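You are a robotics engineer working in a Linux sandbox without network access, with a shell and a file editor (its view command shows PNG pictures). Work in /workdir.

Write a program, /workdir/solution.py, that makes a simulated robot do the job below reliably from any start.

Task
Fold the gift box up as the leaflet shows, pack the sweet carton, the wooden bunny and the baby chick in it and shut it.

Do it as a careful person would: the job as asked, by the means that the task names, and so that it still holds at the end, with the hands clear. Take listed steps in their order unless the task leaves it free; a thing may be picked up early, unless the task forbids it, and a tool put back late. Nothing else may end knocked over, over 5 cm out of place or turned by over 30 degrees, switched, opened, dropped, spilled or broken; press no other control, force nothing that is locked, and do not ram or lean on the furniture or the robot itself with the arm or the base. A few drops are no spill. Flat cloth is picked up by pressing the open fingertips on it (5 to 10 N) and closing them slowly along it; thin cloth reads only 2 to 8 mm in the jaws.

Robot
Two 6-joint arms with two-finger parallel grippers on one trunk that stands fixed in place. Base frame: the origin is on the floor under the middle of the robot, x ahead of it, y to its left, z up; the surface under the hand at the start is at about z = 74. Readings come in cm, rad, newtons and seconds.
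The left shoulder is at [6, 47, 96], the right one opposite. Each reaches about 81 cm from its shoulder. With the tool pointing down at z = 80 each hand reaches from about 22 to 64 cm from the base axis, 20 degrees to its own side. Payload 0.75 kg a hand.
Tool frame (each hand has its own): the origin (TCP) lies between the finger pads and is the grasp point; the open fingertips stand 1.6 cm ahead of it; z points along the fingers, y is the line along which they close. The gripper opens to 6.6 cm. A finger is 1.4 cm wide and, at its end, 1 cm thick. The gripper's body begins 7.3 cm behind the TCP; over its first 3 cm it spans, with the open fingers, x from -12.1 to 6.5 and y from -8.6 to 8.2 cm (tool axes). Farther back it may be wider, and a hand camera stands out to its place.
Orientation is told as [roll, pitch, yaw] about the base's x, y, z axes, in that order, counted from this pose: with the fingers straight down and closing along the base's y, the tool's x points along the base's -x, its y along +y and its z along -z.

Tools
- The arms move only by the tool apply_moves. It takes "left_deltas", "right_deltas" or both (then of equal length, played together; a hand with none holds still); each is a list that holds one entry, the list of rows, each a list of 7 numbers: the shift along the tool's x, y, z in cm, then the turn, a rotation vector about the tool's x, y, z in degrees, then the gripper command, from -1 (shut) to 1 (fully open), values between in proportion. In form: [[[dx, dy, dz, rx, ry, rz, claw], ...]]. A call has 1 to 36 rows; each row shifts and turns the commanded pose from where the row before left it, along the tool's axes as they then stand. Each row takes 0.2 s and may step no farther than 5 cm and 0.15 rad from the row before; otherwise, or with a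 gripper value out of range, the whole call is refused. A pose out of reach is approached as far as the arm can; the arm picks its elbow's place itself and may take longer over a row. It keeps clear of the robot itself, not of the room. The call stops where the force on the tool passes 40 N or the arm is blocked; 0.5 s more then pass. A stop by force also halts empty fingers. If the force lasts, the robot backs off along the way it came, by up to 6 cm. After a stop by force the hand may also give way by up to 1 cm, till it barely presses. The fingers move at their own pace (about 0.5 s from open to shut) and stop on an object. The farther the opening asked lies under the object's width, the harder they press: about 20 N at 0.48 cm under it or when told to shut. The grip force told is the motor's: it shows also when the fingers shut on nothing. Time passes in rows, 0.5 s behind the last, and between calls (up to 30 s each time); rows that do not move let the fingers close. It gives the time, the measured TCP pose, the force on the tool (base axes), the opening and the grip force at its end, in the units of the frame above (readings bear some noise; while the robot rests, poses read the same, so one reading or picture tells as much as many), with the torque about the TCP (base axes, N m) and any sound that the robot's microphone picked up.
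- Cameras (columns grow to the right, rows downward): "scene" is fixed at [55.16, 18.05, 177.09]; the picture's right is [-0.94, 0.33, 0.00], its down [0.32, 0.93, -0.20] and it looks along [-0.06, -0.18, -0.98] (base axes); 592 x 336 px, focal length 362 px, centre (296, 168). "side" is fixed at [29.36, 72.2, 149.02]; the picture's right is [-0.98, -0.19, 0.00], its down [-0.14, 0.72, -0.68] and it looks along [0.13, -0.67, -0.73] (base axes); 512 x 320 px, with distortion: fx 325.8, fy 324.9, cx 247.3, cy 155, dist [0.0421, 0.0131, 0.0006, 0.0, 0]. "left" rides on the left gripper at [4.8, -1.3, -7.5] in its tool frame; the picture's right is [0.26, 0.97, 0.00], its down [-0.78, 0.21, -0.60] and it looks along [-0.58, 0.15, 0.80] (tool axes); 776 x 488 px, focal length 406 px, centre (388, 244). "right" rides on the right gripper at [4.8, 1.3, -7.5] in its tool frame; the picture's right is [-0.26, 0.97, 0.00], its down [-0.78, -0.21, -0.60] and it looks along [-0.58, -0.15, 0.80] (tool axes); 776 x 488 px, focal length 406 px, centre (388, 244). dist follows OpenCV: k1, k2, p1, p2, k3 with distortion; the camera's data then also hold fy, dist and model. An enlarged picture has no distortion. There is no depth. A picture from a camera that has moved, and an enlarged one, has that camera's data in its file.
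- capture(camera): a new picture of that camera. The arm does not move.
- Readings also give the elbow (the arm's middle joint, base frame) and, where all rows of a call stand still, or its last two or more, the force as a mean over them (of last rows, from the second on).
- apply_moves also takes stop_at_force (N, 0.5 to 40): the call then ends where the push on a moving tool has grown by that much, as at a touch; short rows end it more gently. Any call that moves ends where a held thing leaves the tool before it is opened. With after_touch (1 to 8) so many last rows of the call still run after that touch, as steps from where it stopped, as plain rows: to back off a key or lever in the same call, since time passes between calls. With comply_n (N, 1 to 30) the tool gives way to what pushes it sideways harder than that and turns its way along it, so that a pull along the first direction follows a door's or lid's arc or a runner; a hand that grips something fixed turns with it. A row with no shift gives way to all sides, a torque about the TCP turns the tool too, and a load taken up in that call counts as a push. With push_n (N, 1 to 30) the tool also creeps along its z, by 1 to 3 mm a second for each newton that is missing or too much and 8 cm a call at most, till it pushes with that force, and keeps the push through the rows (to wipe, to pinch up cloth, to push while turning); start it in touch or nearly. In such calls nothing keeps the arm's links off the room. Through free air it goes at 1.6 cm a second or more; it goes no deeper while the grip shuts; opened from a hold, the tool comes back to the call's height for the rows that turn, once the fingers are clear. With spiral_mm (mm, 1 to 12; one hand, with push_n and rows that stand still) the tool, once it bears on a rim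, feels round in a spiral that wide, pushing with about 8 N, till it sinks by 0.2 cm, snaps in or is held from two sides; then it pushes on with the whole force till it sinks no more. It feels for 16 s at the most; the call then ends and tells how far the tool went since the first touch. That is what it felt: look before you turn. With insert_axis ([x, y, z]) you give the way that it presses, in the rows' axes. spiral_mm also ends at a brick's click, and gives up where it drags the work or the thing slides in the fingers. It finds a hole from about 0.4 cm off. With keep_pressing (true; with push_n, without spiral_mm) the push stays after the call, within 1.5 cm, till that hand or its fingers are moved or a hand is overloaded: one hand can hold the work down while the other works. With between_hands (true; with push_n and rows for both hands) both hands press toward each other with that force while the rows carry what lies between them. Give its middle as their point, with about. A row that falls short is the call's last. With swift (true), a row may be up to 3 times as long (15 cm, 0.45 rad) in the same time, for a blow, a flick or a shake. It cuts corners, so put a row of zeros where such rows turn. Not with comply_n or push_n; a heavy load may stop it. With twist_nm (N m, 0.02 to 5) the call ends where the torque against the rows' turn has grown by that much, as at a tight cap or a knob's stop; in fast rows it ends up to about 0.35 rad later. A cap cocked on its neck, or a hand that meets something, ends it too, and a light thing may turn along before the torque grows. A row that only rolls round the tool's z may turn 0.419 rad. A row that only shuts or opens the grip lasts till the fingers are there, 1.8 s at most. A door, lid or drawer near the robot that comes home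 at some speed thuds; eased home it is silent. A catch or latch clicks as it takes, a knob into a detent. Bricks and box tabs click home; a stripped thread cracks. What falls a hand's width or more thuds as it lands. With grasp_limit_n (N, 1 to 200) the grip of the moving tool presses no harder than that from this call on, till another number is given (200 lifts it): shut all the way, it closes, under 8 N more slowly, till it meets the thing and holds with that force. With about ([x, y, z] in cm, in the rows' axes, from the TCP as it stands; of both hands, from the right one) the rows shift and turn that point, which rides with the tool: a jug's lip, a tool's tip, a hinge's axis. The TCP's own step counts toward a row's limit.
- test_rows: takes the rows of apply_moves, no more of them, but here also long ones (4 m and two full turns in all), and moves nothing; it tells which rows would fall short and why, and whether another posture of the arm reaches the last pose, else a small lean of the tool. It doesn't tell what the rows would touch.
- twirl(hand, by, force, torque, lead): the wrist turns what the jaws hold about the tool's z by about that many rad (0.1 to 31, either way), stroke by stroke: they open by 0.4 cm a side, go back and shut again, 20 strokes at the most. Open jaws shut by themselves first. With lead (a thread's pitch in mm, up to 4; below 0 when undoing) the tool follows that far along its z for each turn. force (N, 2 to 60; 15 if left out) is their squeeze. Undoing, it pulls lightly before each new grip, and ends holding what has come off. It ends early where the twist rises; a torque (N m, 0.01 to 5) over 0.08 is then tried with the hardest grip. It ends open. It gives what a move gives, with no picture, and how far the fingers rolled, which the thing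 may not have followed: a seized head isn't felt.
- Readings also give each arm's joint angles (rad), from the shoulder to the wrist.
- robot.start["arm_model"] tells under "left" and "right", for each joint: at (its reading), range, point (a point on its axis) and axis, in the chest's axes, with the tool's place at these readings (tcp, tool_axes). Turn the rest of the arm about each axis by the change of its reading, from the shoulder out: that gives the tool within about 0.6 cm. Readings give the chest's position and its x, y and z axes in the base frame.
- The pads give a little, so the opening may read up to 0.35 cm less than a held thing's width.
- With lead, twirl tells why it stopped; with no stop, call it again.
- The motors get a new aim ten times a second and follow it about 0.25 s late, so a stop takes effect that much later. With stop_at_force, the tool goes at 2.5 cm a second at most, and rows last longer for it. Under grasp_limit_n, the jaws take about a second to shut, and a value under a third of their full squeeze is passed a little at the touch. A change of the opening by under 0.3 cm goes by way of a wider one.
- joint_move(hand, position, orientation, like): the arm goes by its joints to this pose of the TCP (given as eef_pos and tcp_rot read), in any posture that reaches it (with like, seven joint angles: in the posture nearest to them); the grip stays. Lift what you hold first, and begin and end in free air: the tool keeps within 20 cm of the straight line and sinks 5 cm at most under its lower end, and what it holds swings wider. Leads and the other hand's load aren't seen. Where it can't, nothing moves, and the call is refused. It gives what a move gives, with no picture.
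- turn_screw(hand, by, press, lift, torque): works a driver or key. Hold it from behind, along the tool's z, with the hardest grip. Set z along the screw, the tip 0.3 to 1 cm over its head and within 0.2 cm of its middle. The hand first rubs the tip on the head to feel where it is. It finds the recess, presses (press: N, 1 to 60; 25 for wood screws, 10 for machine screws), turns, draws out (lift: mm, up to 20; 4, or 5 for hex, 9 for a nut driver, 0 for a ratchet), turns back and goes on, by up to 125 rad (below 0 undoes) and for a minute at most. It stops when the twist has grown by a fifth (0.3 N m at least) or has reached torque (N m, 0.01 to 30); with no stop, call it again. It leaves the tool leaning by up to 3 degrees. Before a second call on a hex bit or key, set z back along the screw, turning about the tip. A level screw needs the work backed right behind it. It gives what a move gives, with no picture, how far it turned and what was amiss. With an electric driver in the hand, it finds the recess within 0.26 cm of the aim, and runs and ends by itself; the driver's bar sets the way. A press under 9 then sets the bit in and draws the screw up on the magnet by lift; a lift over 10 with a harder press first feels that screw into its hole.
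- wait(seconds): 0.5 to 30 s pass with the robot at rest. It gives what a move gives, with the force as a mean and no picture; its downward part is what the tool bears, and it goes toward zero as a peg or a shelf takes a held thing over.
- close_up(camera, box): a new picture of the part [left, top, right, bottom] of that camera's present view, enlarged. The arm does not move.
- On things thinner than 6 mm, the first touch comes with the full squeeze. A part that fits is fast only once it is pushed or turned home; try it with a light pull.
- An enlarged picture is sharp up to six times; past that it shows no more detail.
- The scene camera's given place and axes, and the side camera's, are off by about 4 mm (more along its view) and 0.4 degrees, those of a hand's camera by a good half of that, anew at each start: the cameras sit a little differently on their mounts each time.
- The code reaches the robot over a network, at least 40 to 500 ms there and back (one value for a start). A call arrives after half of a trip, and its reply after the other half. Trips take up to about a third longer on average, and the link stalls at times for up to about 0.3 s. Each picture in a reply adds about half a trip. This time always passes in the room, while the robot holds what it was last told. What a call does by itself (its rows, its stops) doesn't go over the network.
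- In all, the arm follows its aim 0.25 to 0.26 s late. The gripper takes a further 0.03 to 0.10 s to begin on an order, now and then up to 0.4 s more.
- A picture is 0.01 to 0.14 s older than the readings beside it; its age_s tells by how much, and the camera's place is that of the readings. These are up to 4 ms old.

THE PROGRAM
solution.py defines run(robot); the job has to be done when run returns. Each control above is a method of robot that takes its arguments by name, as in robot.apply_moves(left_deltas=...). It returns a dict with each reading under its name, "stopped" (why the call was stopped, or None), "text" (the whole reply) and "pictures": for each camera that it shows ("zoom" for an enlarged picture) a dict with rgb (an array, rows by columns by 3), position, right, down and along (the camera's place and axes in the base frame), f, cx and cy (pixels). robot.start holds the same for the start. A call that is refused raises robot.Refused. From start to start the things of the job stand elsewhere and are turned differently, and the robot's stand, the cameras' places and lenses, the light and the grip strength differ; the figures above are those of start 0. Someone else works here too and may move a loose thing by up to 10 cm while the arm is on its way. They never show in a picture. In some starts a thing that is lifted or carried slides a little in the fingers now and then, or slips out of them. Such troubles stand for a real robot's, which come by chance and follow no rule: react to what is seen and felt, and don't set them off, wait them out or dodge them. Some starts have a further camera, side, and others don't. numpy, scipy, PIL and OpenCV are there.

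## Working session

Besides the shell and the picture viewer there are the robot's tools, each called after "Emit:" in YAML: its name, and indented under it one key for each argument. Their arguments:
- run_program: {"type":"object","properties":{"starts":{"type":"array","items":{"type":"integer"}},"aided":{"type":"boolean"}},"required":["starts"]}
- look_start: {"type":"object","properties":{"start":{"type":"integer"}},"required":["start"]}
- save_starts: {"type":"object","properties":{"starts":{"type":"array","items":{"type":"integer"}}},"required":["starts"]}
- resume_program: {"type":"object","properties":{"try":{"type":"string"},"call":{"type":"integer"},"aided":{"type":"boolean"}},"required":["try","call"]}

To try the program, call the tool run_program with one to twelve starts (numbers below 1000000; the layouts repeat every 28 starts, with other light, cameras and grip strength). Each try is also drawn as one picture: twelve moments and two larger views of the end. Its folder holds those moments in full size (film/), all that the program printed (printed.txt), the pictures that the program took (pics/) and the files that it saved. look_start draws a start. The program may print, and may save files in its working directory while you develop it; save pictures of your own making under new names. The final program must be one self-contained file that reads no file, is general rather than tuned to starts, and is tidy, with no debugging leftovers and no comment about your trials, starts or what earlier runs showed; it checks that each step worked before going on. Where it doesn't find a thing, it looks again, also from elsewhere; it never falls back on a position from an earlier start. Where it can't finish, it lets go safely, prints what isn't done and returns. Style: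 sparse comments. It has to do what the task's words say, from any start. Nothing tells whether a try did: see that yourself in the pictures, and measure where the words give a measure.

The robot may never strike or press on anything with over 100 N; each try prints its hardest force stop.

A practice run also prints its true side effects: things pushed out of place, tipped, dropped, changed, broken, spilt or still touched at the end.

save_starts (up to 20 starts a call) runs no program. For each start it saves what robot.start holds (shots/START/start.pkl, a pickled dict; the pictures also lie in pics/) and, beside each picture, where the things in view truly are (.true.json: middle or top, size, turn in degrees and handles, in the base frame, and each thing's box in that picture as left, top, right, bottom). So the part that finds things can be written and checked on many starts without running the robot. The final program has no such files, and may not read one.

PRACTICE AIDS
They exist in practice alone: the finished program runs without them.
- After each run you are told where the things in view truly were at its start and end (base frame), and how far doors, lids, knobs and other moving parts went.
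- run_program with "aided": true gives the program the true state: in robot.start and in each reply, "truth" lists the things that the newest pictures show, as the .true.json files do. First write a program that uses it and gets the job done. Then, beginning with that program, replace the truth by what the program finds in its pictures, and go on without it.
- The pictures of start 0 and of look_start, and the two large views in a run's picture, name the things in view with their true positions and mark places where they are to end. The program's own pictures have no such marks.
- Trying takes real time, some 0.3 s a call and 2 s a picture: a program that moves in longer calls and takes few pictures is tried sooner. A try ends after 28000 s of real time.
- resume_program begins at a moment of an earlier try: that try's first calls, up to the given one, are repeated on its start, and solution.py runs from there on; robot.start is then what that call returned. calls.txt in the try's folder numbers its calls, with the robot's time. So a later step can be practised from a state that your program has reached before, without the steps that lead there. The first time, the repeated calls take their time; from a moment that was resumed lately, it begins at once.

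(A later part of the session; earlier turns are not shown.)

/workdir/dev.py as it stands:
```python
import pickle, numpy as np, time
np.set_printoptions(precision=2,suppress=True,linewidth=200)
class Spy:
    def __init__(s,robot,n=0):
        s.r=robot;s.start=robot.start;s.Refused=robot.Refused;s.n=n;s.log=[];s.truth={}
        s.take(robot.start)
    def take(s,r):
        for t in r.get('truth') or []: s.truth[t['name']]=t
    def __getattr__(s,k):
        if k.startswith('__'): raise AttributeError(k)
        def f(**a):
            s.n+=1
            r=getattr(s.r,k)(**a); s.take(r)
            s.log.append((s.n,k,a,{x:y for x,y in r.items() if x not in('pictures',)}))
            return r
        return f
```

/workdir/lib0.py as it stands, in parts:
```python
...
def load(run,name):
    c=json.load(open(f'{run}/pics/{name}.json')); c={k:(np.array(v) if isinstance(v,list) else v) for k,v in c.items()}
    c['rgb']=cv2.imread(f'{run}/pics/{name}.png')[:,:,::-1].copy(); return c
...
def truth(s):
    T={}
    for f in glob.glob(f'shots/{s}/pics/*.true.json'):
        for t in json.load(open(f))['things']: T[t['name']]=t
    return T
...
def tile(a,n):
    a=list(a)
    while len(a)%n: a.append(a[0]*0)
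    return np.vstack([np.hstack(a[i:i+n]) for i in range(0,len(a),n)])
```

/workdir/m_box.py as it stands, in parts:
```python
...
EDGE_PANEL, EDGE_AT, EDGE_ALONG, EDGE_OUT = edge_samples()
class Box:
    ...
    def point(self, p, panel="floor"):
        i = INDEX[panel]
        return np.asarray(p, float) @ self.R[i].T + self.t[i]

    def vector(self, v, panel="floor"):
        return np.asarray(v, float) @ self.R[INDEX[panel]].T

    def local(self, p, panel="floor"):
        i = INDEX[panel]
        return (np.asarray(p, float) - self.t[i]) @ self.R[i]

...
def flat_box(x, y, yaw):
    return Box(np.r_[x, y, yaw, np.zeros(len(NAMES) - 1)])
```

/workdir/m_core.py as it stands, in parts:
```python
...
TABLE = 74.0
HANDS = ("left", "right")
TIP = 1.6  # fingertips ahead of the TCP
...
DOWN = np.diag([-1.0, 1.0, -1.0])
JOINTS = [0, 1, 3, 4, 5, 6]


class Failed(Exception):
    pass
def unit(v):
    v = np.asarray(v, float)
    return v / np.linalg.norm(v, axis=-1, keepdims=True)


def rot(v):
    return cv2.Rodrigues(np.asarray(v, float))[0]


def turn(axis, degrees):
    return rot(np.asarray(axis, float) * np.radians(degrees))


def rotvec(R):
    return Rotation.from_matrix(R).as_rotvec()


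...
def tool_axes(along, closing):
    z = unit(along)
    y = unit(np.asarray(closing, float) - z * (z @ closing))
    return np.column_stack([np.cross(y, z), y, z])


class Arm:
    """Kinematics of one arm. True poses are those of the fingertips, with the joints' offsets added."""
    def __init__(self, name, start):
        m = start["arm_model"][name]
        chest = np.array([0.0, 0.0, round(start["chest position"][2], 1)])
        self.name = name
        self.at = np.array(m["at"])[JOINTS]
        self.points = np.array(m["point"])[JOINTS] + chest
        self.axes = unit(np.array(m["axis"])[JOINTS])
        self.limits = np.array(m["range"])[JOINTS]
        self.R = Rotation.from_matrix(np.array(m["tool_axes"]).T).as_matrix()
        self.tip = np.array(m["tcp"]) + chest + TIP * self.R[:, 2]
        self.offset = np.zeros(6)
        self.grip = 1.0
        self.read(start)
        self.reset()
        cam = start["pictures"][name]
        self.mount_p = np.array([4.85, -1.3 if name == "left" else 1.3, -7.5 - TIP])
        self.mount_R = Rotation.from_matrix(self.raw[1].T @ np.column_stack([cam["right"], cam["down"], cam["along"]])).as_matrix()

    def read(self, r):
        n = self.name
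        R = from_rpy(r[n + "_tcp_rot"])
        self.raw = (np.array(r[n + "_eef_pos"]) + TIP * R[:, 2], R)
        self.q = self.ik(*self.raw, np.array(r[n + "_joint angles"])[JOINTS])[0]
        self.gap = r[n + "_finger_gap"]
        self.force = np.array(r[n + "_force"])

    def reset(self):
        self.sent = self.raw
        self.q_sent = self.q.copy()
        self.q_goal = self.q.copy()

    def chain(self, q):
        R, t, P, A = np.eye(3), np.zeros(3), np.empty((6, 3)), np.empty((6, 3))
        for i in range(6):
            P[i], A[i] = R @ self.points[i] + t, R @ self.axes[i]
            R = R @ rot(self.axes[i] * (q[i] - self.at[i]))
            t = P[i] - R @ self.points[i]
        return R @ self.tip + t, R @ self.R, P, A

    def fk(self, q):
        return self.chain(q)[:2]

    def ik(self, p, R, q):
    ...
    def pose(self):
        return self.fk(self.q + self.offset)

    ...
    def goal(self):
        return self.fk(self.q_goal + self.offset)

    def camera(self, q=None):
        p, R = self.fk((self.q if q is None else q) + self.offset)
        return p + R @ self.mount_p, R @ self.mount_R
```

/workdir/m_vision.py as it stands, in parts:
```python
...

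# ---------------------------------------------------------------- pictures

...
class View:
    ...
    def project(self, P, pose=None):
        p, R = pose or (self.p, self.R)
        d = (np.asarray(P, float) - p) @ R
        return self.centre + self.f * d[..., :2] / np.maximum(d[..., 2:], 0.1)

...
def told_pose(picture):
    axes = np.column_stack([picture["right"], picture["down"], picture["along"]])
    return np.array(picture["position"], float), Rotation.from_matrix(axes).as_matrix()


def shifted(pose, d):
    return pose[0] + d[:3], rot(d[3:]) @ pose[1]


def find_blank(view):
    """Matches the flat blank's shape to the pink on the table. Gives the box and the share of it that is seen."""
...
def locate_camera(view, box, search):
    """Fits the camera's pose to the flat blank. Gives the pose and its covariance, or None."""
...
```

```bash
cd /workdir; cat > m_motion.py <<'EOF'
from m_core import *

# ---------------------------------------------------------------- motion
LAG = np.array([4.4, 11.4, 8.7, 5.0, 3.3, 6.5]) / 1000  # joint friction, as the angle by which a joint trails
SAG = np.array([-0.5, 1.8, 2.8, 0.0, 0.8, 0.0]) / 1000


class Motion:
    def __init__(self, robot):
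        self.robot = robot
        self.arms = {h: Arm(h, robot.start) for h in HANDS}
        self.reply = robot.start

    def call(self, name, **args):
        r = self.reply = getattr(self.robot, name)(**args)
        if "left_eef_pos" in r:
            for arm in self.arms.values():
                arm.read(r)
        return r

    def steps(self, arm, way, speed):
        """Cuts waypoints (tip, axes[, grip]) into one true pose for each row."""
        (p0, R0), g0 = arm.goal, arm.grip
        out = []
        for w in way:
            p1, R1, g1 = np.asarray(w[0], float), w[1], w[2] if len(w) > 2 else g0
            v = rotvec(R1 @ R0.T)
            n = max(1, int(np.ceil(max(np.linalg.norm(p1 - p0) / (0.2 * speed), np.linalg.norm(v) / 0.11) - 1e-3)))
            out += [(p0 + (p1 - p0) * t, rot(v * t) @ R0, g0 + (g1 - g0) * t) for t in np.arange(1, n + 1) / n]
            p0, R0, g0 = p1, R1, g1
        return out

    def rows(self, arm, steps):
        rows, states = [], []
        q, (p0, R0), lead = arm.q_goal, arm.sent, arm.lead
        for p, R, g in steps:
            q1, miss = arm.ik(p, R, q + arm.offset)
            if miss > 0.1:
                raise Failed(f"the {arm.name} hand can't reach {np.round(p, 1)}")
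            q1 = q1 - arm.offset
            lead = np.clip(lead + 2 * (q1 - q), -arm.lag, arm.lag)
            p1, R1 = arm.fk(q1 + lead - arm.sag)
            shift = R0.T @ (p1 - TIP * R1[:, 2] - p0 + TIP * R0[:, 2])
            rows.append([*map(float, shift), *map(float, np.degrees(rotvec(R0.T @ R1))), float(np.clip(g, -1, 1))])
            q, p0, R0 = q1, p1, R1
            states.append((q, lead, (p1, R1), g))
        return rows, states

    def move(self, speed=18, **args):
        """Plays the waypoints given under left and right. Gives why it stopped, or None."""
        plans = {h: self.steps(self.arms[h], args.pop(h), speed) for h in HANDS if h in args}
        n = max(map(len, plans.values()))
        plans = {h: self.rows(self.arms[h], s + s[-1:] * (n - len(s))) for h, s in plans.items()}
        for i in range(0, n, 36):
            r = self.call("apply_moves", **{h + "_deltas": [rows[i:i + 36]] for h, (rows, _) in plans.items()}, **args)
            for h, (_, states) in plans.items():
                arm = self.arms[h]
                arm.q_goal, arm.lead, arm.sent, arm.grip = states[min(i + 36, n) - 1]
                if r["stopped"]:
                    arm.reset()
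            if r["stopped"]:
                return r["stopped"]
        return None
EOF
python3 - <<'EOF'
import re
s=open('/workdir/m_core.py').read()
s=s.replace("        self.q_sent = self.q.copy()\n","        self.lead = np.zeros(6)\n")
s=s.replace("        self.grip = 1.0\n","        self.lag, self.sag = LAG.copy(), SAG.copy()\n        self.grip = 1.0\n")
s=s.replace("JOINTS = [0, 1, 3, 4, 5, 6]\n","JOINTS = [0, 1, 3, 4, 5, 6]\nLAG = np.array([4.4, 11.4, 8.7, 5.0, 3.3, 6.5]) / 1000  # joint friction, as the angle by which a joint trails\nSAG = np.array([0.0, 1.8, 2.8, 0.0, 0.8, 0.0]) / 1000\n")
open('/workdir/m_core.py','w').write(s)
s=open('/workdir/m_motion.py').read()
s=re.sub(r"LAG = .*\nSAG = .*\n","",s)
open('/workdir/m_motion.py','w').write(s)
EOF
cat > m_cal.py <<'EOF'
from m_vision import *
from m_motion import *

# ---------------------------------------------------------------- calibration
SIDE = {"left": 1, "right": -1}


def pose_error(a, b):
    return np.r_[a[0] - b[0], cv2.Rodrigues(a[1] @ b[1].T)[0].ravel()]


def adjust(arms, fixed, sightings):
    """Fits the joints' offsets, the cameras' mounts and the blank's places to camera poses seen in the blank's frame.

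    A sighting is (camera, joint readings, number of the blank's place, box as assumed, pose, covariance)."""
    places = sorted({s[2] for s in sightings})
    first = [next(s[3] for s in sightings if s[2] == k).state[:3] for k in places]
    cameras = list(HANDS) + list(fixed)
    noise = np.diag([0.03] * 3 + [0.001] * 3) ** 2
    whiten = [np.linalg.inv(np.linalg.cholesky(s[5] + noise)) for s in sightings]
    spread = np.r_[np.tile([0.02, 0.02, 0.03, 0.06, 0.06, 0.06], 2), np.tile([0.15] * 3 + [0.004] * 3, 2),
                   np.tile([0.5] * 3 + [0.007] * 3, len(fixed)), np.tile([5, 5, 10], len(places))]

    def parts(x):
        x = x * spread
        n = 12 + 6 * len(cameras)
        return dict(zip(HANDS, x[:12].reshape(2, 6))), dict(zip(cameras, x[12:n].reshape(-1, 6))), x[n:].reshape(-1, 3) + first

    def residuals(x):
        offsets, mounts, blanks = parts(x)
        out = []
        for (name, q, k, box, seen, _), W in zip(sightings, whiten):
            if name in arms:
                p, R = arms[name].fk(q + offsets[name])
                mount = shifted(arms[name].told_mount, mounts[name])
                p, R = p + R @ mount[0], R @ mount[1]
            else:
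                p, R = shifted(fixed[name], mounts[name])
            bx, by, yaw = blanks[places.index(k)]
            back = turn(Z, box.state[2] - yaw)
            out.append(W @ pose_error((back @ (p - [bx, by, 0]) + [*box.state[:2], 0], back @ R), seen))
        return np.r_[np.concatenate(out), x]

    fit = least_squares(residuals, np.zeros(len(spread)))
    fit = least_squares(residuals, fit.x, loss="soft_l1", f_scale=2.0)
    offsets, mounts, blanks = parts(fit.x)
    for h, arm in arms.items():
        arm.offset = offsets[h]
        arm.mount = shifted(arm.told_mount, mounts[h])
    misses = np.linalg.norm(fit.fun[:6 * len(sightings)].reshape(-1, 6), axis=1)
    return {name: shifted(fixed[name], mounts[name]) for name in fixed}, flat_box(*blanks[-1]), misses, mounts


class Eyes(Motion):
    def __init__(self, robot):
        super().__init__(robot)
        self.told = {name: told_pose(pic) for name, pic in robot.start["pictures"].items() if name not in HANDS}
        self.lenses = {name: View(robot.start["pictures"][name]) for name in self.told}
        self.fixed = dict(self.told)
        self.sightings = []
        self.place = 0
        self.box = None

    def picture(self, name):
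        pic = self.call("capture", camera=name)["pictures"][name]
        return View(pic, self.arms[name].camera() if name in HANDS else self.fixed[name])

    def zoom(self, name, points, margin=6):
        """An enlarged picture of a fixed camera that holds these points, or None if they are out of its view."""
        lens = self.lenses[name]
        uv = lens.project(points, self.fixed[name])
        lo, hi = uv.min(0) - margin, uv.max(0) + margin
        span = lens.size * np.clip(((hi - lo) / lens.size).max(), 1 / 6, 1)
        if ((lo + hi) / 2 < 0).any() or ((lo + hi) / 2 > lens.size).any():
            return None
        lo = np.clip((lo + hi - span) / 2, 0, lens.size - span)
        pic = self.call("close_up", camera=name, box=[int(round(v)) for v in (*lo, *(lo + span))])["pictures"]["zoom"]
        return View(pic, self.fixed[name])

    def park_pose(self, h):
        return np.array([29, SIDE[h] * 50, 100.0]), turn(Z, -SIDE[h] * 20) @ DOWN

    def sight(self, name):
        view = self.picture(name) if name in HANDS else self.zoom(name, self.box.point(EDGE_AT))
        found = view and locate_camera(view, self.box, 100 if name in HANDS else 20)
        if found:
            self.sightings.append((name, self.arms[name].q.copy() if name in HANDS else None, self.place, self.box, *found))
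        return bool(found)

    def viewpoint(self, h, yaw, lean, roll, distance):
        """A pose from which the hand's camera looks at the blank's middle."""
        arm, s = self.arms[h], SIDE[h]
        R = turn(Z, -s * yaw) @ turn(Y, -lean) @ turn(X, -s * roll) @ DOWN
        aim = R @ arm.mount[1] @ unit([0, -0.15, 1])
        p = self.box.point([5, 0, 0]) - distance * aim - R @ arm.mount[0]
        return p + Z * max(0, TABLE + 12 - p[2]), R, 1.0

    def calibrate(self):
        for h in HANDS:
            arm = self.arms[h]
            for spec in ((45, -10, 0, 33), (10, -15, 25, 33), (45, 10, 15, 30), (85, 5, -10, 33), (110, -15, -25, 33), (60, -25, -25, 30), (30, -20, -15, 36), (0, 5, 30, 30)):
                p, R, g = self.viewpoint(h, *spec)
                if arm.ik(p, R, arm.q + arm.offset)[1] > 0.01 or np.linalg.norm(p - 19.5 * R[:, 2] - arm.points[1]) > 58:
                    print('skip', h, spec)
                    continue
                self.move(**{h: [(p, R, g)]})
                print(h, spec, p, self.sight(h), arm.pose[0] - arm.goal[0], (arm.q - arm.q_goal) * 1000, arm.lead * 1000)
            self.move(**{h: [self.park_pose(h)]})
        self.fixed, self.box, misses, mounts = adjust(self.arms, self.told, self.sightings)
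        print(misses, self.box.state[:3], [np.degrees(a.offset) for a in self.arms.values()], {k: (v[:3], np.degrees(v[3:])) for k, v in mounts.items()})
EOF
python3 - <<'EOF'
s=open('/workdir/m_core.py').read()
a=s.index("        self.mount_p =");b=s.index("    def read(")
s=s[:a]+'''        axes = self.raw[1].T @ np.column_stack([cam["right"], cam["down"], cam["along"]])
        self.told_mount = np.array([4.8, -1.3 if name == "left" else 1.3, -7.5 - TIP]), Rotation.from_matrix(axes).as_matrix()
        self.mount = self.told_mount

'''+s[b:]
s=s.replace("p + R @ self.mount_p, R @ self.mount_R","p + R @ self.mount[0], R @ self.mount[1]")
open('/workdir/m_core.py','w').write(s)
EOF
cat >> dev.py <<'EOF'
def ckpt(M,name=''):
    rb=M.robot;M.robot=None;rp=M.reply;M.reply=None
    pickle.dump((M,rb.n),open(f'ck_{rb.n}.pkl','wb'));M.robot=rb;M.reply=rp
    print('CKPT',name,rb.n)
def restore(robot,path):
    M,n=pickle.load(open('/workdir/runs/'+path,'rb'));M.robot=Spy(robot,n);M.reply=robot.start
    return M
EOF
cat > solution.py <<'EOF'
import sys; sys.path.insert(0,'/workdir')
from m_cal import *
from dev import *
def run(robot):
    t=time.time()
    M=Eyes(Spy(robot));L,R=M.arms['left'],M.arms['right']
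    M.move(**{h:[M.park_pose(h)] for h in HANDS})
    M.box,sc=find_blank(M.picture('scene'));print(M.box.state[:3],sc)
    print([M.sight(n) for n in M.fixed])
    M.calibrate()
    ckpt(M);print(time.time()-t)
EOF
```

```text
(no output)
```

Emit:
run_program:
  starts: [5,3]
  aided: true

```text
start 5: the program ran to its end; ended at 62 s after 28 calls; force stops 0; side effects: none; picture: runs/007_start5/film.png
truly, at the start (base frame, cm): gift box middle [34.9, 8.1, 74.1], turned -87.0 degrees; sweet carton middle [54.2, -16.2, 75.5], turned -12.0 degrees; gift box inside top [35.3, 8.1, 74.2], turned -87.0 degrees; wooden bunny middle [52.9, -24.3, 75.3], turned -102.0 degrees; baby chick middle [50.8, -32.0, 76.1], turned -12.0 degrees; gift box right inner wall middle [35.8, -10.4, 74.1], turned to 0.0 degrees (shut 90.0, open 0.0); gift box right wall top middle [35.6, -7.2, 74.1], turned to 0.0 degrees (shut 90.0, open 0.0); gift box right outer wall middle [35.5, -4.0, 74.1], turned to -0.0 degrees (shut 90.0, open 0.0); gift tray middle [52.5, -24.0, 74.5], turned -12.0 degrees; gift box right back ear middle [43.6, -2.7, 74.1], turned to 0.0 degrees (shut 90.0, open 0.0); gift box right front ear middle [27.2, -3.5, 74.1], turned to -0.0 degrees (shut 90.0, open 0.0); gift box front wall middle [26.6, 7.7, 74.1], turned to 0.0 degrees (shut 90.0, open 0.0); gift box right lid wing middle [52.1, -1.6, 74.1], turned to 0.0 degrees (shut 90.0, open 0.0); gift box left front ear middle [26.2, 18.9, 74.1], turned to -0.0 degrees (shut 90.0, open 0.0); gift box left outer wall middle [34.3, 20.2, 74.1], turned to -0.0 degrees (shut 90.0, open 0.0); gift box back wall middle [43.2, 8.5, 74.1], turned to -0.0 degrees (shut 90.0, open 0.0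)
truly, at the end (base frame, cm): gift box middle [34.9, 8.1, 74.1], turned -87.0 degrees; sweet carton middle [54.2, -16.2, 75.5], turned -12.0 degrees; gift box inside top [35.3, 8.1, 74.2], turned -87.0 degrees; wooden bunny middle [52.9, -24.3, 75.3], turned -102.0 degrees; baby chick middle [50.8, -32.0, 76.1], turned -12.0 degrees; blue t-shirt middle [36.0, -68.8, 76.3]; gift box left inner wall middle [34.0, 26.6, 74.1], turned to 0.0 degrees (shut 90.0, open 0.0); gift box left wall top middle [34.2, 23.4, 74.1], turned to 0.0 degrees (shut 90.0, open 0.0); gift box left outer wall middle [34.3, 20.2, 74.1], turned to -0.0 degrees (shut 90.0, open 0.0); checked napkin middle [56.5, -65.1, 75.5]; gift box left front ear middle [26.2, 18.9, 74.1], turned to -0.0 degrees (shut 90.0, open 0.0); gift box left back ear middle [42.5, 19.7, 74.1], turned to 0.0 degrees (shut 90.0, open 0.0); gift tray middle [52.5, -24.0, 74.5], turned -12.0 degrees
truly, parts that move: gift box right inner wall turns from 90 (shut) to 0 (open) degrees: 0 at the start, 0 to 0 on the way, 0 at the end; gift box right wall top turns from 90 (shut) to 0 (open) degrees: 0 at the start, 0 to 0 on the way, 0 at the end; gift box right outer wall turns from 90 (shut) to 0 (open) degrees: -0 at the start, -0 to -0 on the way, -0 at the end; gift box right back ear turns from 90 (shut) to 0 (open) degrees: 0 at the start, 0 to 0 on the way, 0 at the end; gift box right front ear turns from 90 (shut) to 0 (open) degrees: -0 at the start, -0 to -0 on the way, -0 at the end; gift box front wall turns from 90 (shut) to 0 (open) degrees: 0 at the start, 0 to 0 on the way, 0 at the end; gift box right lid wing turns from 90 (shut) to 0 (open) degrees: 0 at the start, 0 to 0 on the way, 0 at the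 end; gift box left front ear turns from 90 (shut) to 0 (open) degrees: -0 at the start, -0 to -0 on the way, -0 at the end
[35.   7.5  3. ] 0.97999483
[True, True]
left (45, -10, 0, 33) [33.47 10.48 95.6 ] True [-0.23 -0.04 -0.15] [ 0.32 -4.32 12.13  8.95 -8.5   0.23] [ 4.4 11.4 -8.7  5.   3.3  6.5]
left (10, -15, 25, 33) [36.29 14.54 95.37] True [ 0.1  -0.06 -0.15] [-2.59  3.34  2.02  6.45 -5.99 -2.53] [ -4.4 -11.4   8.7   5.   -3.3   6.5]
left (45, 10, 15, 30) [33.32 17.62 89.71] True [ 0.04 -0.13  0.03] [-1.11  2.12 -2.61  7.42 -0.53 -6.7 ] [  4.4 -11.4   8.7  -5.   -3.3  -6.5]
left (85, 5, -10, 33) [32.86 18.99 92.41] True [-0.04 -0.11  0.11] [ 0.39 -2.83 -0.03  4.62 -2.28  0.25] [  4.4 -11.4   8.7  -5.   -3.3  -6.5]
left (110, -15, -25, 33) [31.59 16.58 93.18] True [-0.04 -0.07 -0.03] [ 1.59  1.23 -0.68  0.04 -0.39 -0.33] [ 4.4 11.4  8.7 -5.   3.3 -6.5]
skip left (60, -25, -25, 30)
skip left (30, -20, -15, 36)
left (0, 5, 30, 30) [29.81 14.44 89.5 ] True [-0.   -0.11  0.17] [ 0.77 -3.82  1.75  9.92 -4.45 -4.44] [ -4.4 -11.4   8.7   5.   -3.3   6.5]
skip right (45, -10, 0, 33)
right (10, -15, 25, 33) [36.3   0.95 95.36] True [-0.07  0.01 -0.24] [ 1.95  5.76 -3.46 -2.71  3.62 -1.29] [ 4.4 11.4 -8.7  5.   3.3  6.5]
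right (45, 10, 15, 30) [33.35 -2.12 89.7 ] True [ 0.12 -0.11 -0.39] [-0.16  8.31 -2.74 -8.84  1.48  3.04] [  4.4 -11.4   8.7  -5.   -3.3  -6.5]
right (85, 5, -10, 33) [32.9  -3.47 92.42] True [ 0.06 -0.07 -0.29] [ 0.94  9.11 -5.43 -6.5   7.31  2.11] [  4.4 -11.4   8.7  -5.    3.3  -6.5]
right (110, -15, -25, 33) [31.62 -1.03 93.2 ] True [ 0.03  0.04 -0.12] [ 2.13  6.66 -5.15 -6.11  4.5  -4.64] [ 4.4 11.4 -8.7 -5.   3.3 -6.5]
skip right (60, -25, -25, 30)
skip right (30, -20, -15, 36)
right (0, 5, 30, 30) [29.81  1.05 89.48] True [ 0.03 -0.07 -0.31] [  1.48   5.77  -1.46 -12.38   1.28   9.61] [ -4.4 -11.4   8.7   5.   -3.3   6.5]
[1.16 2.35 2.99 3.71 3.66 2.72 2.92 5.49 2.19 1.9  4.11 4.93 7.55] [35.05  7.81  3.21] [array([-1.56, -0.32, -0.09,  4.57,  0.33, -2.64]), array([ 0.71, -0.14,  0.57, -2.48, -0.55, -2.2 ])] {'left': (array([-0.27,  0.22,  0.53]), array([ 0.32, -0.18, -0.01])), 'right': (array([-0.11,  0.07,  0.34]), array([ 0.13,  0.05, -0.03])), 'scene': (array([ 0.4 , -0.09,  0.23]), array([0.28, 0.34, 0.64])), 'side': (array([-0.09, -0.42, -0.41]), array([-0.16,  0.22,  0.66]))}
CKPT  28
124.30588507652283

start 3: the program ran to its end; ended at 62 s after 28 calls; force stops 0; side effects: none; picture: runs/007_start3/film.png
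truly, at the start (base frame, cm): gift box middle [32.3, 2.9, 74.1], turned -105.0 degrees; sweet carton middle [41.2, -26.6, 75.5], turned 18.0 degrees; gift box inside top [32.7, 2.8, 74.2], turned -105.0 degrees; wooden bunny middle [44.2, -34.3, 75.3], turned -72.0 degrees; baby chick middle [46.3, -42.0, 76.1], turned 18.0 degrees; gift box right outer wall middle [29.2, -8.8, 74.1], turned to -0.0 degrees (shut 90.0, open 0.0); gift box front wall middle [24.3, 5.0, 74.1], turned to 0.0 degrees (shut 90.0, open 0.0); gift box right wall top middle [28.4, -12.0, 74.1], turned to 0.0 degrees (shut 90.0, open 0.0); gift box back wall middle [40.4, 0.7, 74.1], turned to -0.0 degrees (shut 90.0, open 0.0); gift box right back ear middle [37.3, -10.1, 74.1], turned to 0.0 degrees (shut 90.0, open 0.0); gift box right inner wall middle [27.5, -15.0, 74.1], turned to 0.0 degrees (shut 90.0, open 0.0); gift box left front ear middle [27.3, 15.8, 74.1], turned to -0.0 degrees (shut 90.0, open 0.0); gift box left outer wall middle [35.4, 14.5, 74.1], turned to -0.0 degrees (shut 90.0, open 0.0); gift box left back ear middle [43.1, 11.5, 74.1], turned to 0.0 degrees (shut 90.0, open 0.0); gift box lid middle [48.3, -1.4, 74.1], turned to -0.0 degrees (shut 90.0, open 0.0); gift box right lid wing middle [45.7, -11.6, 74.1], turned to 0.0 degrees (shut 90.0, open 0.0)
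truly, at the end (base frame, cm): gift box middle [32.3, 2.9, 74.1], turned -105.0 degrees; sweet carton middle [41.2, -26.6, 75.5], turned 18.0 degrees; gift box inside top [32.7, 2.8, 74.2], turned -105.0 degrees; wooden bunny middle [44.2, -34.3, 75.3], turned -72.0 degrees; baby chick middle [46.3, -42.0, 76.1], turned 18.0 degrees; blue t-shirt middle [31.0, -68.8, 76.3]; gift tray middle [43.7, -34.2, 74.5], turned 18.0 degrees; checked napkin middle [51.5, -65.1, 75.5]; gift box left inner wall middle [37.1, 20.7, 74.1], turned to 0.0 degrees (shut 90.0, open 0.0); gift box left wall top middle [36.3, 17.7, 74.1], turned to 0.0 degrees (shut 90.0, open 0.0); gift box left front ear middle [27.3, 15.8, 74.1], turned to -0.0 degrees (shut 90.0, open 0.0); gift box right inner wall middle [27.5, -15.0, 74.1], turned to 0.0 degrees (shut 90.0, open 0.0)
truly, parts that move: gift box right outer wall turns from 90 (shut) to 0 (open) degrees: -0 at the start, -0 to -0 on the way, -0 at the end; gift box front wall turns from 90 (shut) to 0 (open) degrees: 0 at the start, 0 to 0 on the way, 0 at the end; gift box right wall top turns from 90 (shut) to 0 (open) degrees: 0 at the start, 0 to 0 on the way, 0 at the end; gift box back wall turns from 90 (shut) to 0 (open) degrees: -0 at the start, -0 to -0 on the way, -0 at the end; gift box right back ear turns from 90 (shut) to 0 (open) degrees: 0 at the start, 0 to 0 on the way, 0 at the end; gift box right inner wall turns from 90 (shut) to 0 (open) degrees: 0 at the start, 0 to 0 on the way, 0 at the end; gift box left front ear turns from 90 (shut) to 0 (open) degrees: -0 at the start, -0 to -0 on the way, -0 at the end; gift box left outer wall turns from 90 (shut) to 0 (open) degrees: -0 at the start, -0 to -0 on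 the way, -0 at the end
[ 33.   3. -15.] 0.9763494
[True, True]
left (45, -10, 0, 33) [31.25  4.47 95.58] True [-0.29 -0.3   0.05] [ 4.66 -0.32 -1.43  8.26 -3.85  2.7 ] [ 4.4 11.4 -8.7  5.   3.3  6.5]
left (10, -15, 25, 33) [34.05  8.47 95.36] True [0.07 0.01 0.07] [-3.13 -1.    0.87  5.02 -1.2  -7.63] [ -4.4 -11.4   8.7   5.   -3.3   6.5]
left (45, 10, 15, 30) [31.1  11.59 89.67] True [ 0.11 -0.08  0.22] [-1.5  -0.48 -6.97  1.1   5.75  1.7 ] [  4.4 -11.4   8.7  -5.   -3.3  -6.5]
left (85, 5, -10, 33) [30.68 13.   92.36] True [0.05 0.02 0.25] [-3.11 -7.41  2.03  4.25 -2.9  -2.8 ] [  4.4 -11.4   8.7  -5.    3.3  -6.5]
left (110, -15, -25, 33) [29.46 10.59 93.16] True [-0.13  0.06  0.12] [ 3.3  -3.78  1.59 -0.95  4.67  5.54] [ 4.4  11.4  -8.33 -5.    3.3  -6.5 ]
skip left (60, -25, -25, 30)
skip left (30, -20, -15, 36)
left (0, 5, 30, 30) [27.58  8.36 89.47] True [-0.02  0.06  0.29] [ -3.33 -11.25  10.42  20.62  -8.86 -17.03] [ -4.4 -11.4   8.7   5.   -3.3   6.5]
skip right (45, -10, 0, 33)
right (10, -15, 25, 33) [34.09 -5.09 95.36] True [ 0.01 -0.05 -0.34] [  5.45   8.36  -8.05 -17.6    6.14   7.15] [ 4.4 11.4 -8.7  5.   3.3  6.5]
right (45, 10, 15, 30) [31.14 -8.18 89.68] True [ 0.27 -0.13 -0.31] [  1.     9.85  -7.83 -20.52   3.8    6.39] [  4.4 -11.4   8.7  -5.   -3.3  -6.5]
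right (85, 5, -10, 33) [30.71 -9.56 92.39] True [ 0.17 -0.16 -0.2 ] [  1.47   6.68  -2.4  -15.16   5.9    6.07] [  4.4  -11.4    7.87  -5.     3.3   -6.5 ]
right (110, -15, -25, 33) [29.46 -7.14 93.18] True [ 0.15 -0.06 -0.33] [  3.74  12.69  -2.34 -17.44   6.86   5.55] [ 4.4 11.4 -8.7 -5.   3.3 -6.5]
skip right (60, -25, -25, 30)
skip right (30, -20, -15, 36)
right (0, 5, 30, 30) [27.61 -4.98 89.47] True [ 0.26 -0.27 -0.28] [ -3.89   4.74  -1.16 -20.02   3.35  10.63] [ -4.4 -11.4   8.7   5.   -3.3   6.5]
[0.91 0.35 2.12 3.82 2.64 3.01 3.5  1.49 3.84 1.96 2.58 1.68 3.51] [ 31.89   2.67 -15.12] [array([-0.16, -0.55,  0.46,  1.89, -0.04, -1.12]), array([ 0.48, -1.09,  1.21, -0.9 ,  0.  , -1.85])] {'left': (array([-0.01,  0.09,  0.08]), array([ 0.1 , -0.02, -0.01])), 'right': (array([ 0.15, -0.07, -0.11]), array([-0.08,  0.11,  0.01])), 'scene': (array([-0.89,  0.27,  0.19]), array([-0.39,  0.27,  0.04])), 'side': (array([-0.78, -0.69, -0.21]), array([0.09, 0.16, 0.01]))}
CKPT  28
124.14039659500122
```

```bash
cd /workdir; for d in $(ls -d runs/* | tail -2); do echo $d; cat $d/printed.txt; done
```

```text
runs/007_start3
[ 33.   3. -15.] 0.9763494
[True, True]
left (45, -10, 0, 33) [31.25  4.47 95.58] True [-0.29 -0.3   0.05] [ 4.66 -0.32 -1.43  8.26 -3.85  2.7 ] [ 4.4 11.4 -8.7  5.   3.3  6.5]
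left (10, -15, 25, 33) [34.05  8.47 95.36] True [0.07 0.01 0.07] [-3.13 -1.    0.87  5.02 -1.2  -7.63] [ -4.4 -11.4   8.7   5.   -3.3   6.5]
left (45, 10, 15, 30) [31.1  11.59 89.67] True [ 0.11 -0.08  0.22] [-1.5  -0.48 -6.97  1.1   5.75  1.7 ] [  4.4 -11.4   8.7  -5.   -3.3  -6.5]
left (85, 5, -10, 33) [30.68 13.   92.36] True [0.05 0.02 0.25] [-3.11 -7.41  2.03  4.25 -2.9  -2.8 ] [  4.4 -11.4   8.7  -5.    3.3  -6.5]
left (110, -15, -25, 33) [29.46 10.59 93.16] True [-0.13  0.06  0.12] [ 3.3  -3.78  1.59 -0.95  4.67  5.54] [ 4.4  11.4  -8.33 -5.    3.3  -6.5 ]
skip left (60, -25, -25, 30)
skip left (30, -20, -15, 36)
left (0, 5, 30, 30) [27.58  8.36 89.47] True [-0.02  0.06  0.29] [ -3.33 -11.25  10.42  20.62  -8.86 -17.03] [ -4.4 -11.4   8.7   5.   -3.3   6.5]
skip right (45, -10, 0, 33)
right (10, -15, 25, 33) [34.09 -5.09 95.36] True [ 0.01 -0.05 -0.34] [  5.45   8.36  -8.05 -17.6    6.14   7.15] [ 4.4 11.4 -8.7  5.   3.3  6.5]
right (45, 10, 15, 30) [31.14 -8.18 89.68] True [ 0.27 -0.13 -0.31] [  1.     9.85  -7.83 -20.52   3.8    6.39] [  4.4 -11.4   8.7  -5.   -3.3  -6.5]
right (85, 5, -10, 33) [30.71 -9.56 92.39] True [ 0.17 -0.16 -0.2 ] [  1.47   6.68  -2.4  -15.16   5.9    6.07] [  4.4  -11.4    7.87  -5.     3.3   -6.5 ]
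right (110, -15, -25, 33) [29.46 -7.14 93.18] True [ 0.15 -0.06 -0.33] [  3.74  12.69  -2.34 -17.44   6.86   5.55] [ 4.4 11.4 -8.7 -5.   3.3 -6.5]
skip right (60, -25, -25, 30)
skip right (30, -20, -15, 36)
right (0, 5, 30, 30) [27.61 -4.98 89.47] True [ 0.26 -0.27 -0.28] [ -3.89   4.74  -1.16 -20.02   3.35  10.63] [ -4.4 -11.4   8.7   5.   -3.3   6.5]
[0.91 0.35 2.12 3.82 2.64 3.01 3.5  1.49 3.84 1.96 2.58 1.68 3.51] [ 31.89   2.67 -15.12] [array([-0.16, -0.55,  0.46,  1.89, -0.04, -1.12]), array([ 0.48, -1.09,  1.21, -0.9 ,  0.  , -1.85])] {'left': (array([-0.01,  0.09,  0.08]), array([ 0.1 , -0.02, -0.01])), 'right': (array([ 0.15, -0.07, -0.11]), array([-0.08,  0.11,  0.01])), 'scene': (array([-0.89,  0.27,  0.19]), array([-0.39,  0.27,  0.04])), 'side': (array([-0.78, -0.69, -0.21]), array([0.09, 0.16, 0.01]))}
CKPT  28
124.14039659500122
runs/007_start5
[35.   7.5  3. ] 0.97999483
[True, True]
left (45, -10, 0, 33) [33.47 10.48 95.6 ] True [-0.23 -0.04 -0.15] [ 0.32 -4.32 12.13  8.95 -8.5   0.23] [ 4.4 11.4 -8.7  5.   3.3  6.5]
left (10, -15, 25, 33) [36.29 14.54 95.37] True [ 0.1  -0.06 -0.15] [-2.59  3.34  2.02  6.45 -5.99 -2.53] [ -4.4 -11.4   8.7   5.   -3.3   6.5]
left (45, 10, 15, 30) [33.32 17.62 89.71] True [ 0.04 -0.13  0.03] [-1.11  2.12 -2.61  7.42 -0.53 -6.7 ] [  4.4 -11.4   8.7  -5.   -3.3  -6.5]
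left (85, 5, -10, 33) [32.86 18.99 92.41] True [-0.04 -0.11  0.11] [ 0.39 -2.83 -0.03  4.62 -2.28  0.25] [  4.4 -11.4   8.7  -5.   -3.3  -6.5]
left (110, -15, -25, 33) [31.59 16.58 93.18] True [-0.04 -0.07 -0.03] [ 1.59  1.23 -0.68  0.04 -0.39 -0.33] [ 4.4 11.4  8.7 -5.   3.3 -6.5]
skip left (60, -25, -25, 30)
skip left (30, -20, -15, 36)
left (0, 5, 30, 30) [29.81 14.44 89.5 ] True [-0.   -0.11  0.17] [ 0.77 -3.82  1.75  9.92 -4.45 -4.44] [ -4.4 -11.4   8.7   5.   -3.3   6.5]
skip right (45, -10, 0, 33)
right (10, -15, 25, 33) [36.3   0.95 95.36] True [-0.07  0.01 -0.24] [ 1.95  5.76 -3.46 -2.71  3.62 -1.29] [ 4.4 11.4 -8.7  5.   3.3  6.5]
right (45, 10, 15, 30) [33.35 -2.12 89.7 ] True [ 0.12 -0.11 -0.39] [-0.16  8.31 -2.74 -8.84  1.48  3.04] [  4.4 -11.4   8.7  -5.   -3.3  -6.5]
right (85, 5, -10, 33) [32.9  -3.47 92.42] True [ 0.06 -0.07 -0.29] [ 0.94  9.11 -5.43 -6.5   7.31  2.11] [  4.4 -11.4   8.7  -5.    3.3  -6.5]
right (110, -15, -25, 33) [31.62 -1.03 93.2 ] True [ 0.03  0.04 -0.12] [ 2.13  6.66 -5.15 -6.11  4.5  -4.64] [ 4.4 11.4 -8.7 -5.   3.3 -6.5]
skip right (60, -25, -25, 30)
skip right (30, -20, -15, 36)
right (0, 5, 30, 30) [29.81  1.05 89.48] True [ 0.03 -0.07 -0.31] [  1.48   5.77  -1.46 -12.38   1.28   9.61] [ -4.4 -11.4   8.7   5.   -3.3   6.5]
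[1.16 2.35 2.99 3.71 3.66 2.72 2.92 5.49 2.19 1.9  4.11 4.93 7.55] [35.05  7.81  3.21] [array([-1.56, -0.32, -0.09,  4.57,  0.33, -2.64]), array([ 0.71, -0.14,  0.57, -2.48, -0.55, -2.2 ])] {'left': (array([-0.27,  0.22,  0.53]), array([ 0.32, -0.18, -0.01])), 'right': (array([-0.11,  0.07,  0.34]), array([ 0.13,  0.05, -0.03])), 'scene': (array([ 0.4 , -0.09,  0.23]), array([0.28, 0.34, 0.64])), 'side': (array([-0.09, -0.42, -0.41]), array([-0.16,  0.22,  0.66]))}
CKPT  28
124.30588507652283
```

```bash
cd /workdir; cat > cal3.py <<'EOF'
import pickle,sys
from m_cal import *
np.set_printoptions(precision=2,suppress=True,linewidth=200)
def grav(arm,q):
    p,R,P,Ax=arm.chain(q)
    ms=[(1,(P[1]+P[2])/2,.8),(2,(P[2]+P[3])/2,.35),(3,(P[3]+P[4])/2,.4),(4,(P[4]+P[5])/2,.15),(5,p-R[:,2]*11-R[:,0]*1.5,.55)]
    return np.array([sum(np.cross(c-P[j],[0,0,-9.81*m])@Ax[j] for k,c,m in ms if k>=j)/100 for j in range(6)])
for run,tr in(('007_start5',(34.9,8.1,3.2)),('007_start3',(32.3,2.9,-15.1))):
    M,n=pickle.load(open(f'runs/{run}/ck_28.pkl','rb'))
    for name,q,k,box,seen,C in M.sightings:
        if name in HANDS:
            a=M.arms[name];B=turn(Z,tr[2]-box.state[2])
            true=(B@(seen[0]-[*box.state[:2],0])+[*tr[:2],0],B@seen[1])
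            R=true[1]@a.told_mount[1].T;p=true[0]-R@a.told_mount[0]
            q2,_=a.ik(p,R,q)
            print(name,q,'dq',np.degrees(q2-q),'g',grav(a,q),'sd',np.sqrt(np.diag(C))[:3])
EOF
python3 cal3.py
```

```text
left [0.92 0.49 1.17 0.03 1.65 0.13] dq [-2.11 -0.76  1.72  4.91 -1.26 -3.28] g [ 0.    6.86  3.34 -0.01 -0.03  0.  ] sd [0.02 0.07 0.02]
left [0.58 0.33 1.52 0.52 1.37 0.34] dq [-1.9  -0.14  0.96  4.92 -0.62 -3.72] g [ 0.    6.09  3.29 -0.27 -0.    0.03] sd [0.02 0.04 0.02]
left [ 0.67  0.16  1.92  0.35  0.95 -0.33] dq [-2.1   0.26  0.52  5.7  -0.56 -4.26] g [ 0.    5.04  3.13 -0.17  0.13  0.02] sd [0.02 0.03 0.03]
left [ 0.86  0.05  1.93 -0.1   0.99 -0.57] dq [-1.81  0.13  0.36  4.99 -0.67 -3.06] g [ 0.    4.65  3.28  0.01  0.18 -0.01] sd [0.02 0.03 0.02]
left [ 1.13  0.09  1.94 -0.57  1.04 -0.58] dq [-1.9   0.11  0.32  4.77 -0.73 -2.63] g [ 0.    4.75  3.18  0.22  0.06 -0.03] sd [0.03 0.03 0.03]
left [0.78 0.03 2.17 0.6  0.58 0.31] dq [-2.1   0.28  0.48  6.56 -0.42 -5.46] g [ 0.    4.29  3.06 -0.12  0.22  0.04] sd [0.02 0.03 0.03]
right [0.83 0.73 0.86 0.5  1.5  0.68] dq [ 1.19  0.84 -0.78 -2.59 -0.29 -1.64] g [ 0.    7.92  3.49 -0.26  0.09  0.03] sd [0.02 0.03 0.02]
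right [0.93 0.5  1.39 0.26 1.06 0.01] dq [ 1.17  0.78 -0.4  -2.7  -0.51 -1.65] g [ 0.    6.98  3.41 -0.13  0.19  0.02] sd [0.02 0.04 0.03]
right [ 1.07  0.47  1.33 -0.14  1.21 -0.37] dq [ 1.14  0.52  0.36 -2.75 -1.1  -1.49] g [ 0.    6.89  3.46  0.05  0.16 -0.01] sd [0.03 0.03 0.02]
right [ 1.26  0.55  1.23 -0.52  1.31 -0.6 ] dq [ 1.09  0.42  0.71 -2.89 -1.1  -1.26] g [ 0.    7.2   3.41  0.26  0.06 -0.03] sd [0.02 0.03 0.03]
right [1.04 0.38 1.66 0.32 0.63 0.8 ] dq [ 1.05  0.85 -0.45 -2.58 -0.42 -2.26] g [ 0.    6.39  3.35 -0.05  0.32  0.04] sd [0.01 0.02 0.02]
left [1.02 0.66 0.88 0.05 1.76 0.24] dq [-0.75 -0.4   0.43  1.85 -0.05 -1.6 ] g [ 0.    7.55  3.35 -0.01 -0.03  0.  ] sd [0.03 0.05 0.01]
left [0.72 0.39 1.42 0.52 1.34 0.47] dq [-0.95 -0.32  0.49  2.1   0.13 -1.99] g [ 0.    6.44  3.37 -0.27  0.04  0.03] sd [0.02 0.04 0.02]
left [ 0.83  0.23  1.81  0.32  0.94 -0.15] dq [-0.98 -0.3   0.27  2.22  0.14 -2.21] g [ 0.    5.49  3.22 -0.14  0.16  0.02] sd [0.03 0.04 0.03]
left [ 1.    0.15  1.79 -0.13  1.03 -0.42] dq [-1.07 -0.5   0.61  2.25 -0.47 -2.1 ] g [ 0.    5.23  3.33  0.03  0.17 -0.01] sd [0.03 0.03 0.03]
left [ 1.24  0.23  1.74 -0.55  1.14 -0.51] dq [-1.01 -0.74  0.75  1.97 -0.71 -1.75] g [ 0.    5.51  3.23  0.24  0.04 -0.03] sd [0.02 0.03 0.02]
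left [0.95 0.11 2.06 0.49 0.53 0.56] dq [-0.99 -0.35  0.48  2.85  0.05 -2.73] g [ 0.    4.81  3.14 -0.07  0.28  0.04] sd [0.01 0.03 0.03]
right [0.78 0.48 1.28 0.5  1.37 0.56] dq [ 0.15 -0.29 -0.2  -0.81  0.89 -1.86] g [ 0.    6.89  3.41 -0.25  0.05  0.03] sd [0.02 0.03 0.02]
right [ 0.88  0.31  1.7   0.28  0.96 -0.07] dq [ 0.04 -0.69  0.56 -0.71  0.45 -2.4 ] g [ 0.    5.96  3.26 -0.13  0.17  0.02] sd [0.02 0.02 0.02]
right [ 1.05  0.26  1.66 -0.15  1.09 -0.37] dq [-0.07 -0.73  0.53 -0.76  0.27 -2.44] g [ 0.    5.79  3.35  0.05  0.16 -0.01] sd [0.02 0.02 0.01]
right [ 1.27  0.34  1.59 -0.56  1.2  -0.51] dq [-0.03 -0.71  0.28 -0.79  0.24 -2.57] g [ 0.    6.12  3.26  0.26  0.03 -0.03] sd [0.02 0.03 0.03]
right [1.   0.2  1.94 0.39 0.55 0.69] dq [ 0.21 -0.66  0.35 -0.57  0.64 -2.39] g [ 0.    5.35  3.18 -0.05  0.3   0.04] sd [0.01 0.05 0.04]
```

```bash
cd /workdir
cat >> dev.py <<'EOF'
import builtins
def log(*a):
    with open('log.txt','a') as f: print(*a,file=f)
def ang(M,*names):
    T=M.robot.truth
    key=lambda n:'gift box '+{'front':'front wall','back':'back wall','tuck':'tuck flap'}.get(n,n.replace('outer','outer wall').replace('inner','inner wall').replace('top','wall top').replace('wing','lid wing'))
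    return ' '.join(f"{n}={T[key(n)]['now']:.0f}" if key(n) in T else f'{n}=?' for n in names)
def boxs(M):
    t=M.robot.truth.get('gift box');return t and f"box{t['centre']} {t['yaw']+90:.0f} t{t['tilt']}"
EOF
cat > solution.py <<'EOF'
import sys; sys.path.insert(0,'/workdir')
from m_cal import *
from dev import *
def run(robot):
    M=restore(robot,'007_start5/ck_28.pkl');L,R=M.arms['left'],M.arms['right'];B=M.box
    M.picture('scene')
    def P(x,y,z): return B.point([x,y,z-.1])
    def A(al,cl): return tool_axes(B.vector(al),B.vector(cl))
    def st(tag,*n): log(M.robot.n,tag,'L',B.local(L.pose[0])+[0,0,.1],L.force,'R',B.local(R.pose[0])+[0,0,.1],R.force,ang(M,*n),boxs(M),M.reply['stopped'] or '')
    RH=A([0.1,.6,-.8],[1,0,0]);RH=RH if RH[2,0]<0 else RH@np.diag([-1,-1,1])
    RL=A([0,-.67,-.74],[0,1,0])
    log(RH,RL)
    M.move(right=[(P(0,-3,12),RH,-1)],left=[(P(-7.8,15,12),RL,-1)])
    M.move(right=[(P(0,-1,1),RH)],left=[(P(-7.8,15,1),RL)],speed=10)
    E='left front ear','front'
    for z in(.5,0,-.5,-1,-1.5):
        M.move(right=[(P(0,-1,z),RH)],speed=3);st('hold',*E)
    for z in(.5,.2,-.1,-.4):
        M.move(left=[(P(-7.8,15,z),RL)],speed=3);st('down',*E)
    ckpt(M)
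    for y in(14.2,13.8,13.5,13.2,12.9):
        M.move(left=[(P(-7.8,y,-.3),RL)],speed=3);st('in',*E)
    M.zoom('side',B.point([[-12,8,0],[-4,16,5]]))
    for y,z in((12.9,0.1),(12.9,.5),(12.8,1),(12.5,1.5),(12,2),(11.5,2.5)):
        M.move(left=[(P(-7.8,y,z),RL)],speed=3);st('up',*E)
    M.zoom('side',B.point([[-12,8,0],[-4,16,5]]))
    ckpt(M)
EOF
```

```text
(no output)
```

Emit:
resume_program:
  try: "007_start5"
  call: 28
  aided: true

```text
start 5: the program ran to its end; ended at 86 s after 25 calls; force stops 2, the hardest at 45 N; side effects: gift box is still touched; picture: runs/008_start5/film.png
truly, at the start (base frame, cm): gift box middle [34.9, 8.1, 74.1], turned -87.0 degrees; sweet carton middle [54.2, -16.2, 75.5], turned -12.0 degrees; gift box inside top [35.3, 8.1, 74.2], turned -87.0 degrees; wooden bunny middle [52.9, -24.3, 75.3], turned -102.0 degrees; baby chick middle [50.8, -32.0, 76.1], turned -12.0 degrees; gift box right inner wall middle [35.8, -10.4, 74.1], turned to 0.0 degrees (shut 90.0, open 0.0); gift box right wall top middle [35.6, -7.2, 74.1], turned to 0.0 degrees (shut 90.0, open 0.0); gift box right outer wall middle [35.5, -4.0, 74.1], turned to -0.0 degrees (shut 90.0, open 0.0); gift tray middle [52.5, -24.0, 74.5], turned -12.0 degrees; gift box right back ear middle [43.6, -2.7, 74.1], turned to 0.0 degrees (shut 90.0, open 0.0); gift box right front ear middle [27.2, -3.5, 74.1], turned to -0.0 degrees (shut 90.0, open 0.0); gift box front wall middle [26.6, 7.7, 74.1], turned to 0.0 degrees (shut 90.0, open 0.0); gift box right lid wing middle [52.1, -1.6, 74.1], turned to 0.0 degrees (shut 90.0, open 0.0); gift box left front ear middle [26.2, 18.9, 74.1], turned to -0.0 degrees (shut 90.0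, open 0.0); gift box left outer wall middle [34.3, 20.2, 74.1], turned to -0.0 degrees (shut 90.0, open 0.0); gift box back wall middle [43.2, 8.5, 74.1], turned to -0.0 degrees (shut 90.0, open 0.0)
truly, at the end (base frame, cm): gift box middle [35.8, 8.6, 74.1], turned -87.0 degrees; sweet carton middle [54.2, -16.2, 75.5], turned -12.0 degrees; gift box inside top [36.2, 8.6, 74.2], turned -87.0 degrees; wooden bunny middle [52.9, -24.3, 75.3], turned -102.0 degrees; baby chick middle [50.8, -32.0, 76.1], turned -12.0 degrees; gift box left front ear middle [27.0, 19.3, 74.1], turned to -0.0 degrees (shut 90.0, open 0.0); gift box front wall middle [27.5, 8.2, 74.1], turned to -0.0 degrees (shut 90.0, open 0.0); gift box back wall middle [44.1, 9.0, 74.1], turned to 0.0 degrees (shut 90.0, open 0.0); gift box left outer wall middle [35.2, 20.7, 74.1], turned to 0.0 degrees (shut 90.0, open 0.0); gift box left wall top middle [35.0, 23.9, 74.1], turned to -0.0 degrees (shut 90.0, open 0.0); gift box right outer wall middle [36.4, -3.5, 74.1], turned to 0.0 degrees (shut 90.0, open 0.0); gift box left inner wall middle [34.8, 27.1, 74.1], turned to -0.0 degrees (shut 90.0, open 0.0); gift box right back ear middle [44.6, -2.1, 74.1], turned to 0.0 degrees (shut 90.0, open 0.0); gift box right front ear middle [28.2, -3.0, 74.1], turned to 0.0 degrees (shut 90.0, open 0.0); gift box right wall top middle [36.6, -6.7, 74.1], turned to -0.0 degrees (shut 90.0, open 0.0); gift box left back ear middle [43.4, 20.2, 74.1], turned to 0.1 degrees (shut 90.0, open 0.0)
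truly, parts that move: gift box right inner wall turns from 90 (shut) to 0 (open) degrees: 0 at the start, 0 to 0 on the way, 0 at the end; gift box right wall top turns from 90 (shut) to 0 (open) degrees: 0 at the start, 0 to 0 on the way, -0 at the end; gift box right outer wall turns from 90 (shut) to 0 (open) degrees: -0 at the start, -0 to -0 on the way, 0 at the end; gift box right back ear turns from 90 (shut) to 0 (open) degrees: 0 at the start, 0 to 0 on the way, 0 at the end; gift box right front ear turns from 90 (shut) to 0 (open) degrees: -0 at the start, -0 to -0 on the way, 0 at the end; gift box front wall turns from 90 (shut) to 0 (open) degrees: 0 at the start, -0.2 to 0.1 on the way, -0 at the end; gift box right lid wing turns from 90 (shut) to 0 (open) degrees: 0 at the start, 0 to 0 on the way, 0 at the end; gift box left front ear turns from 90 (shut) to 0 (open) degrees: -0 at the start, -0.4 to -0 on the way, -0 at the end
CKPT  40
CKPT  53
```

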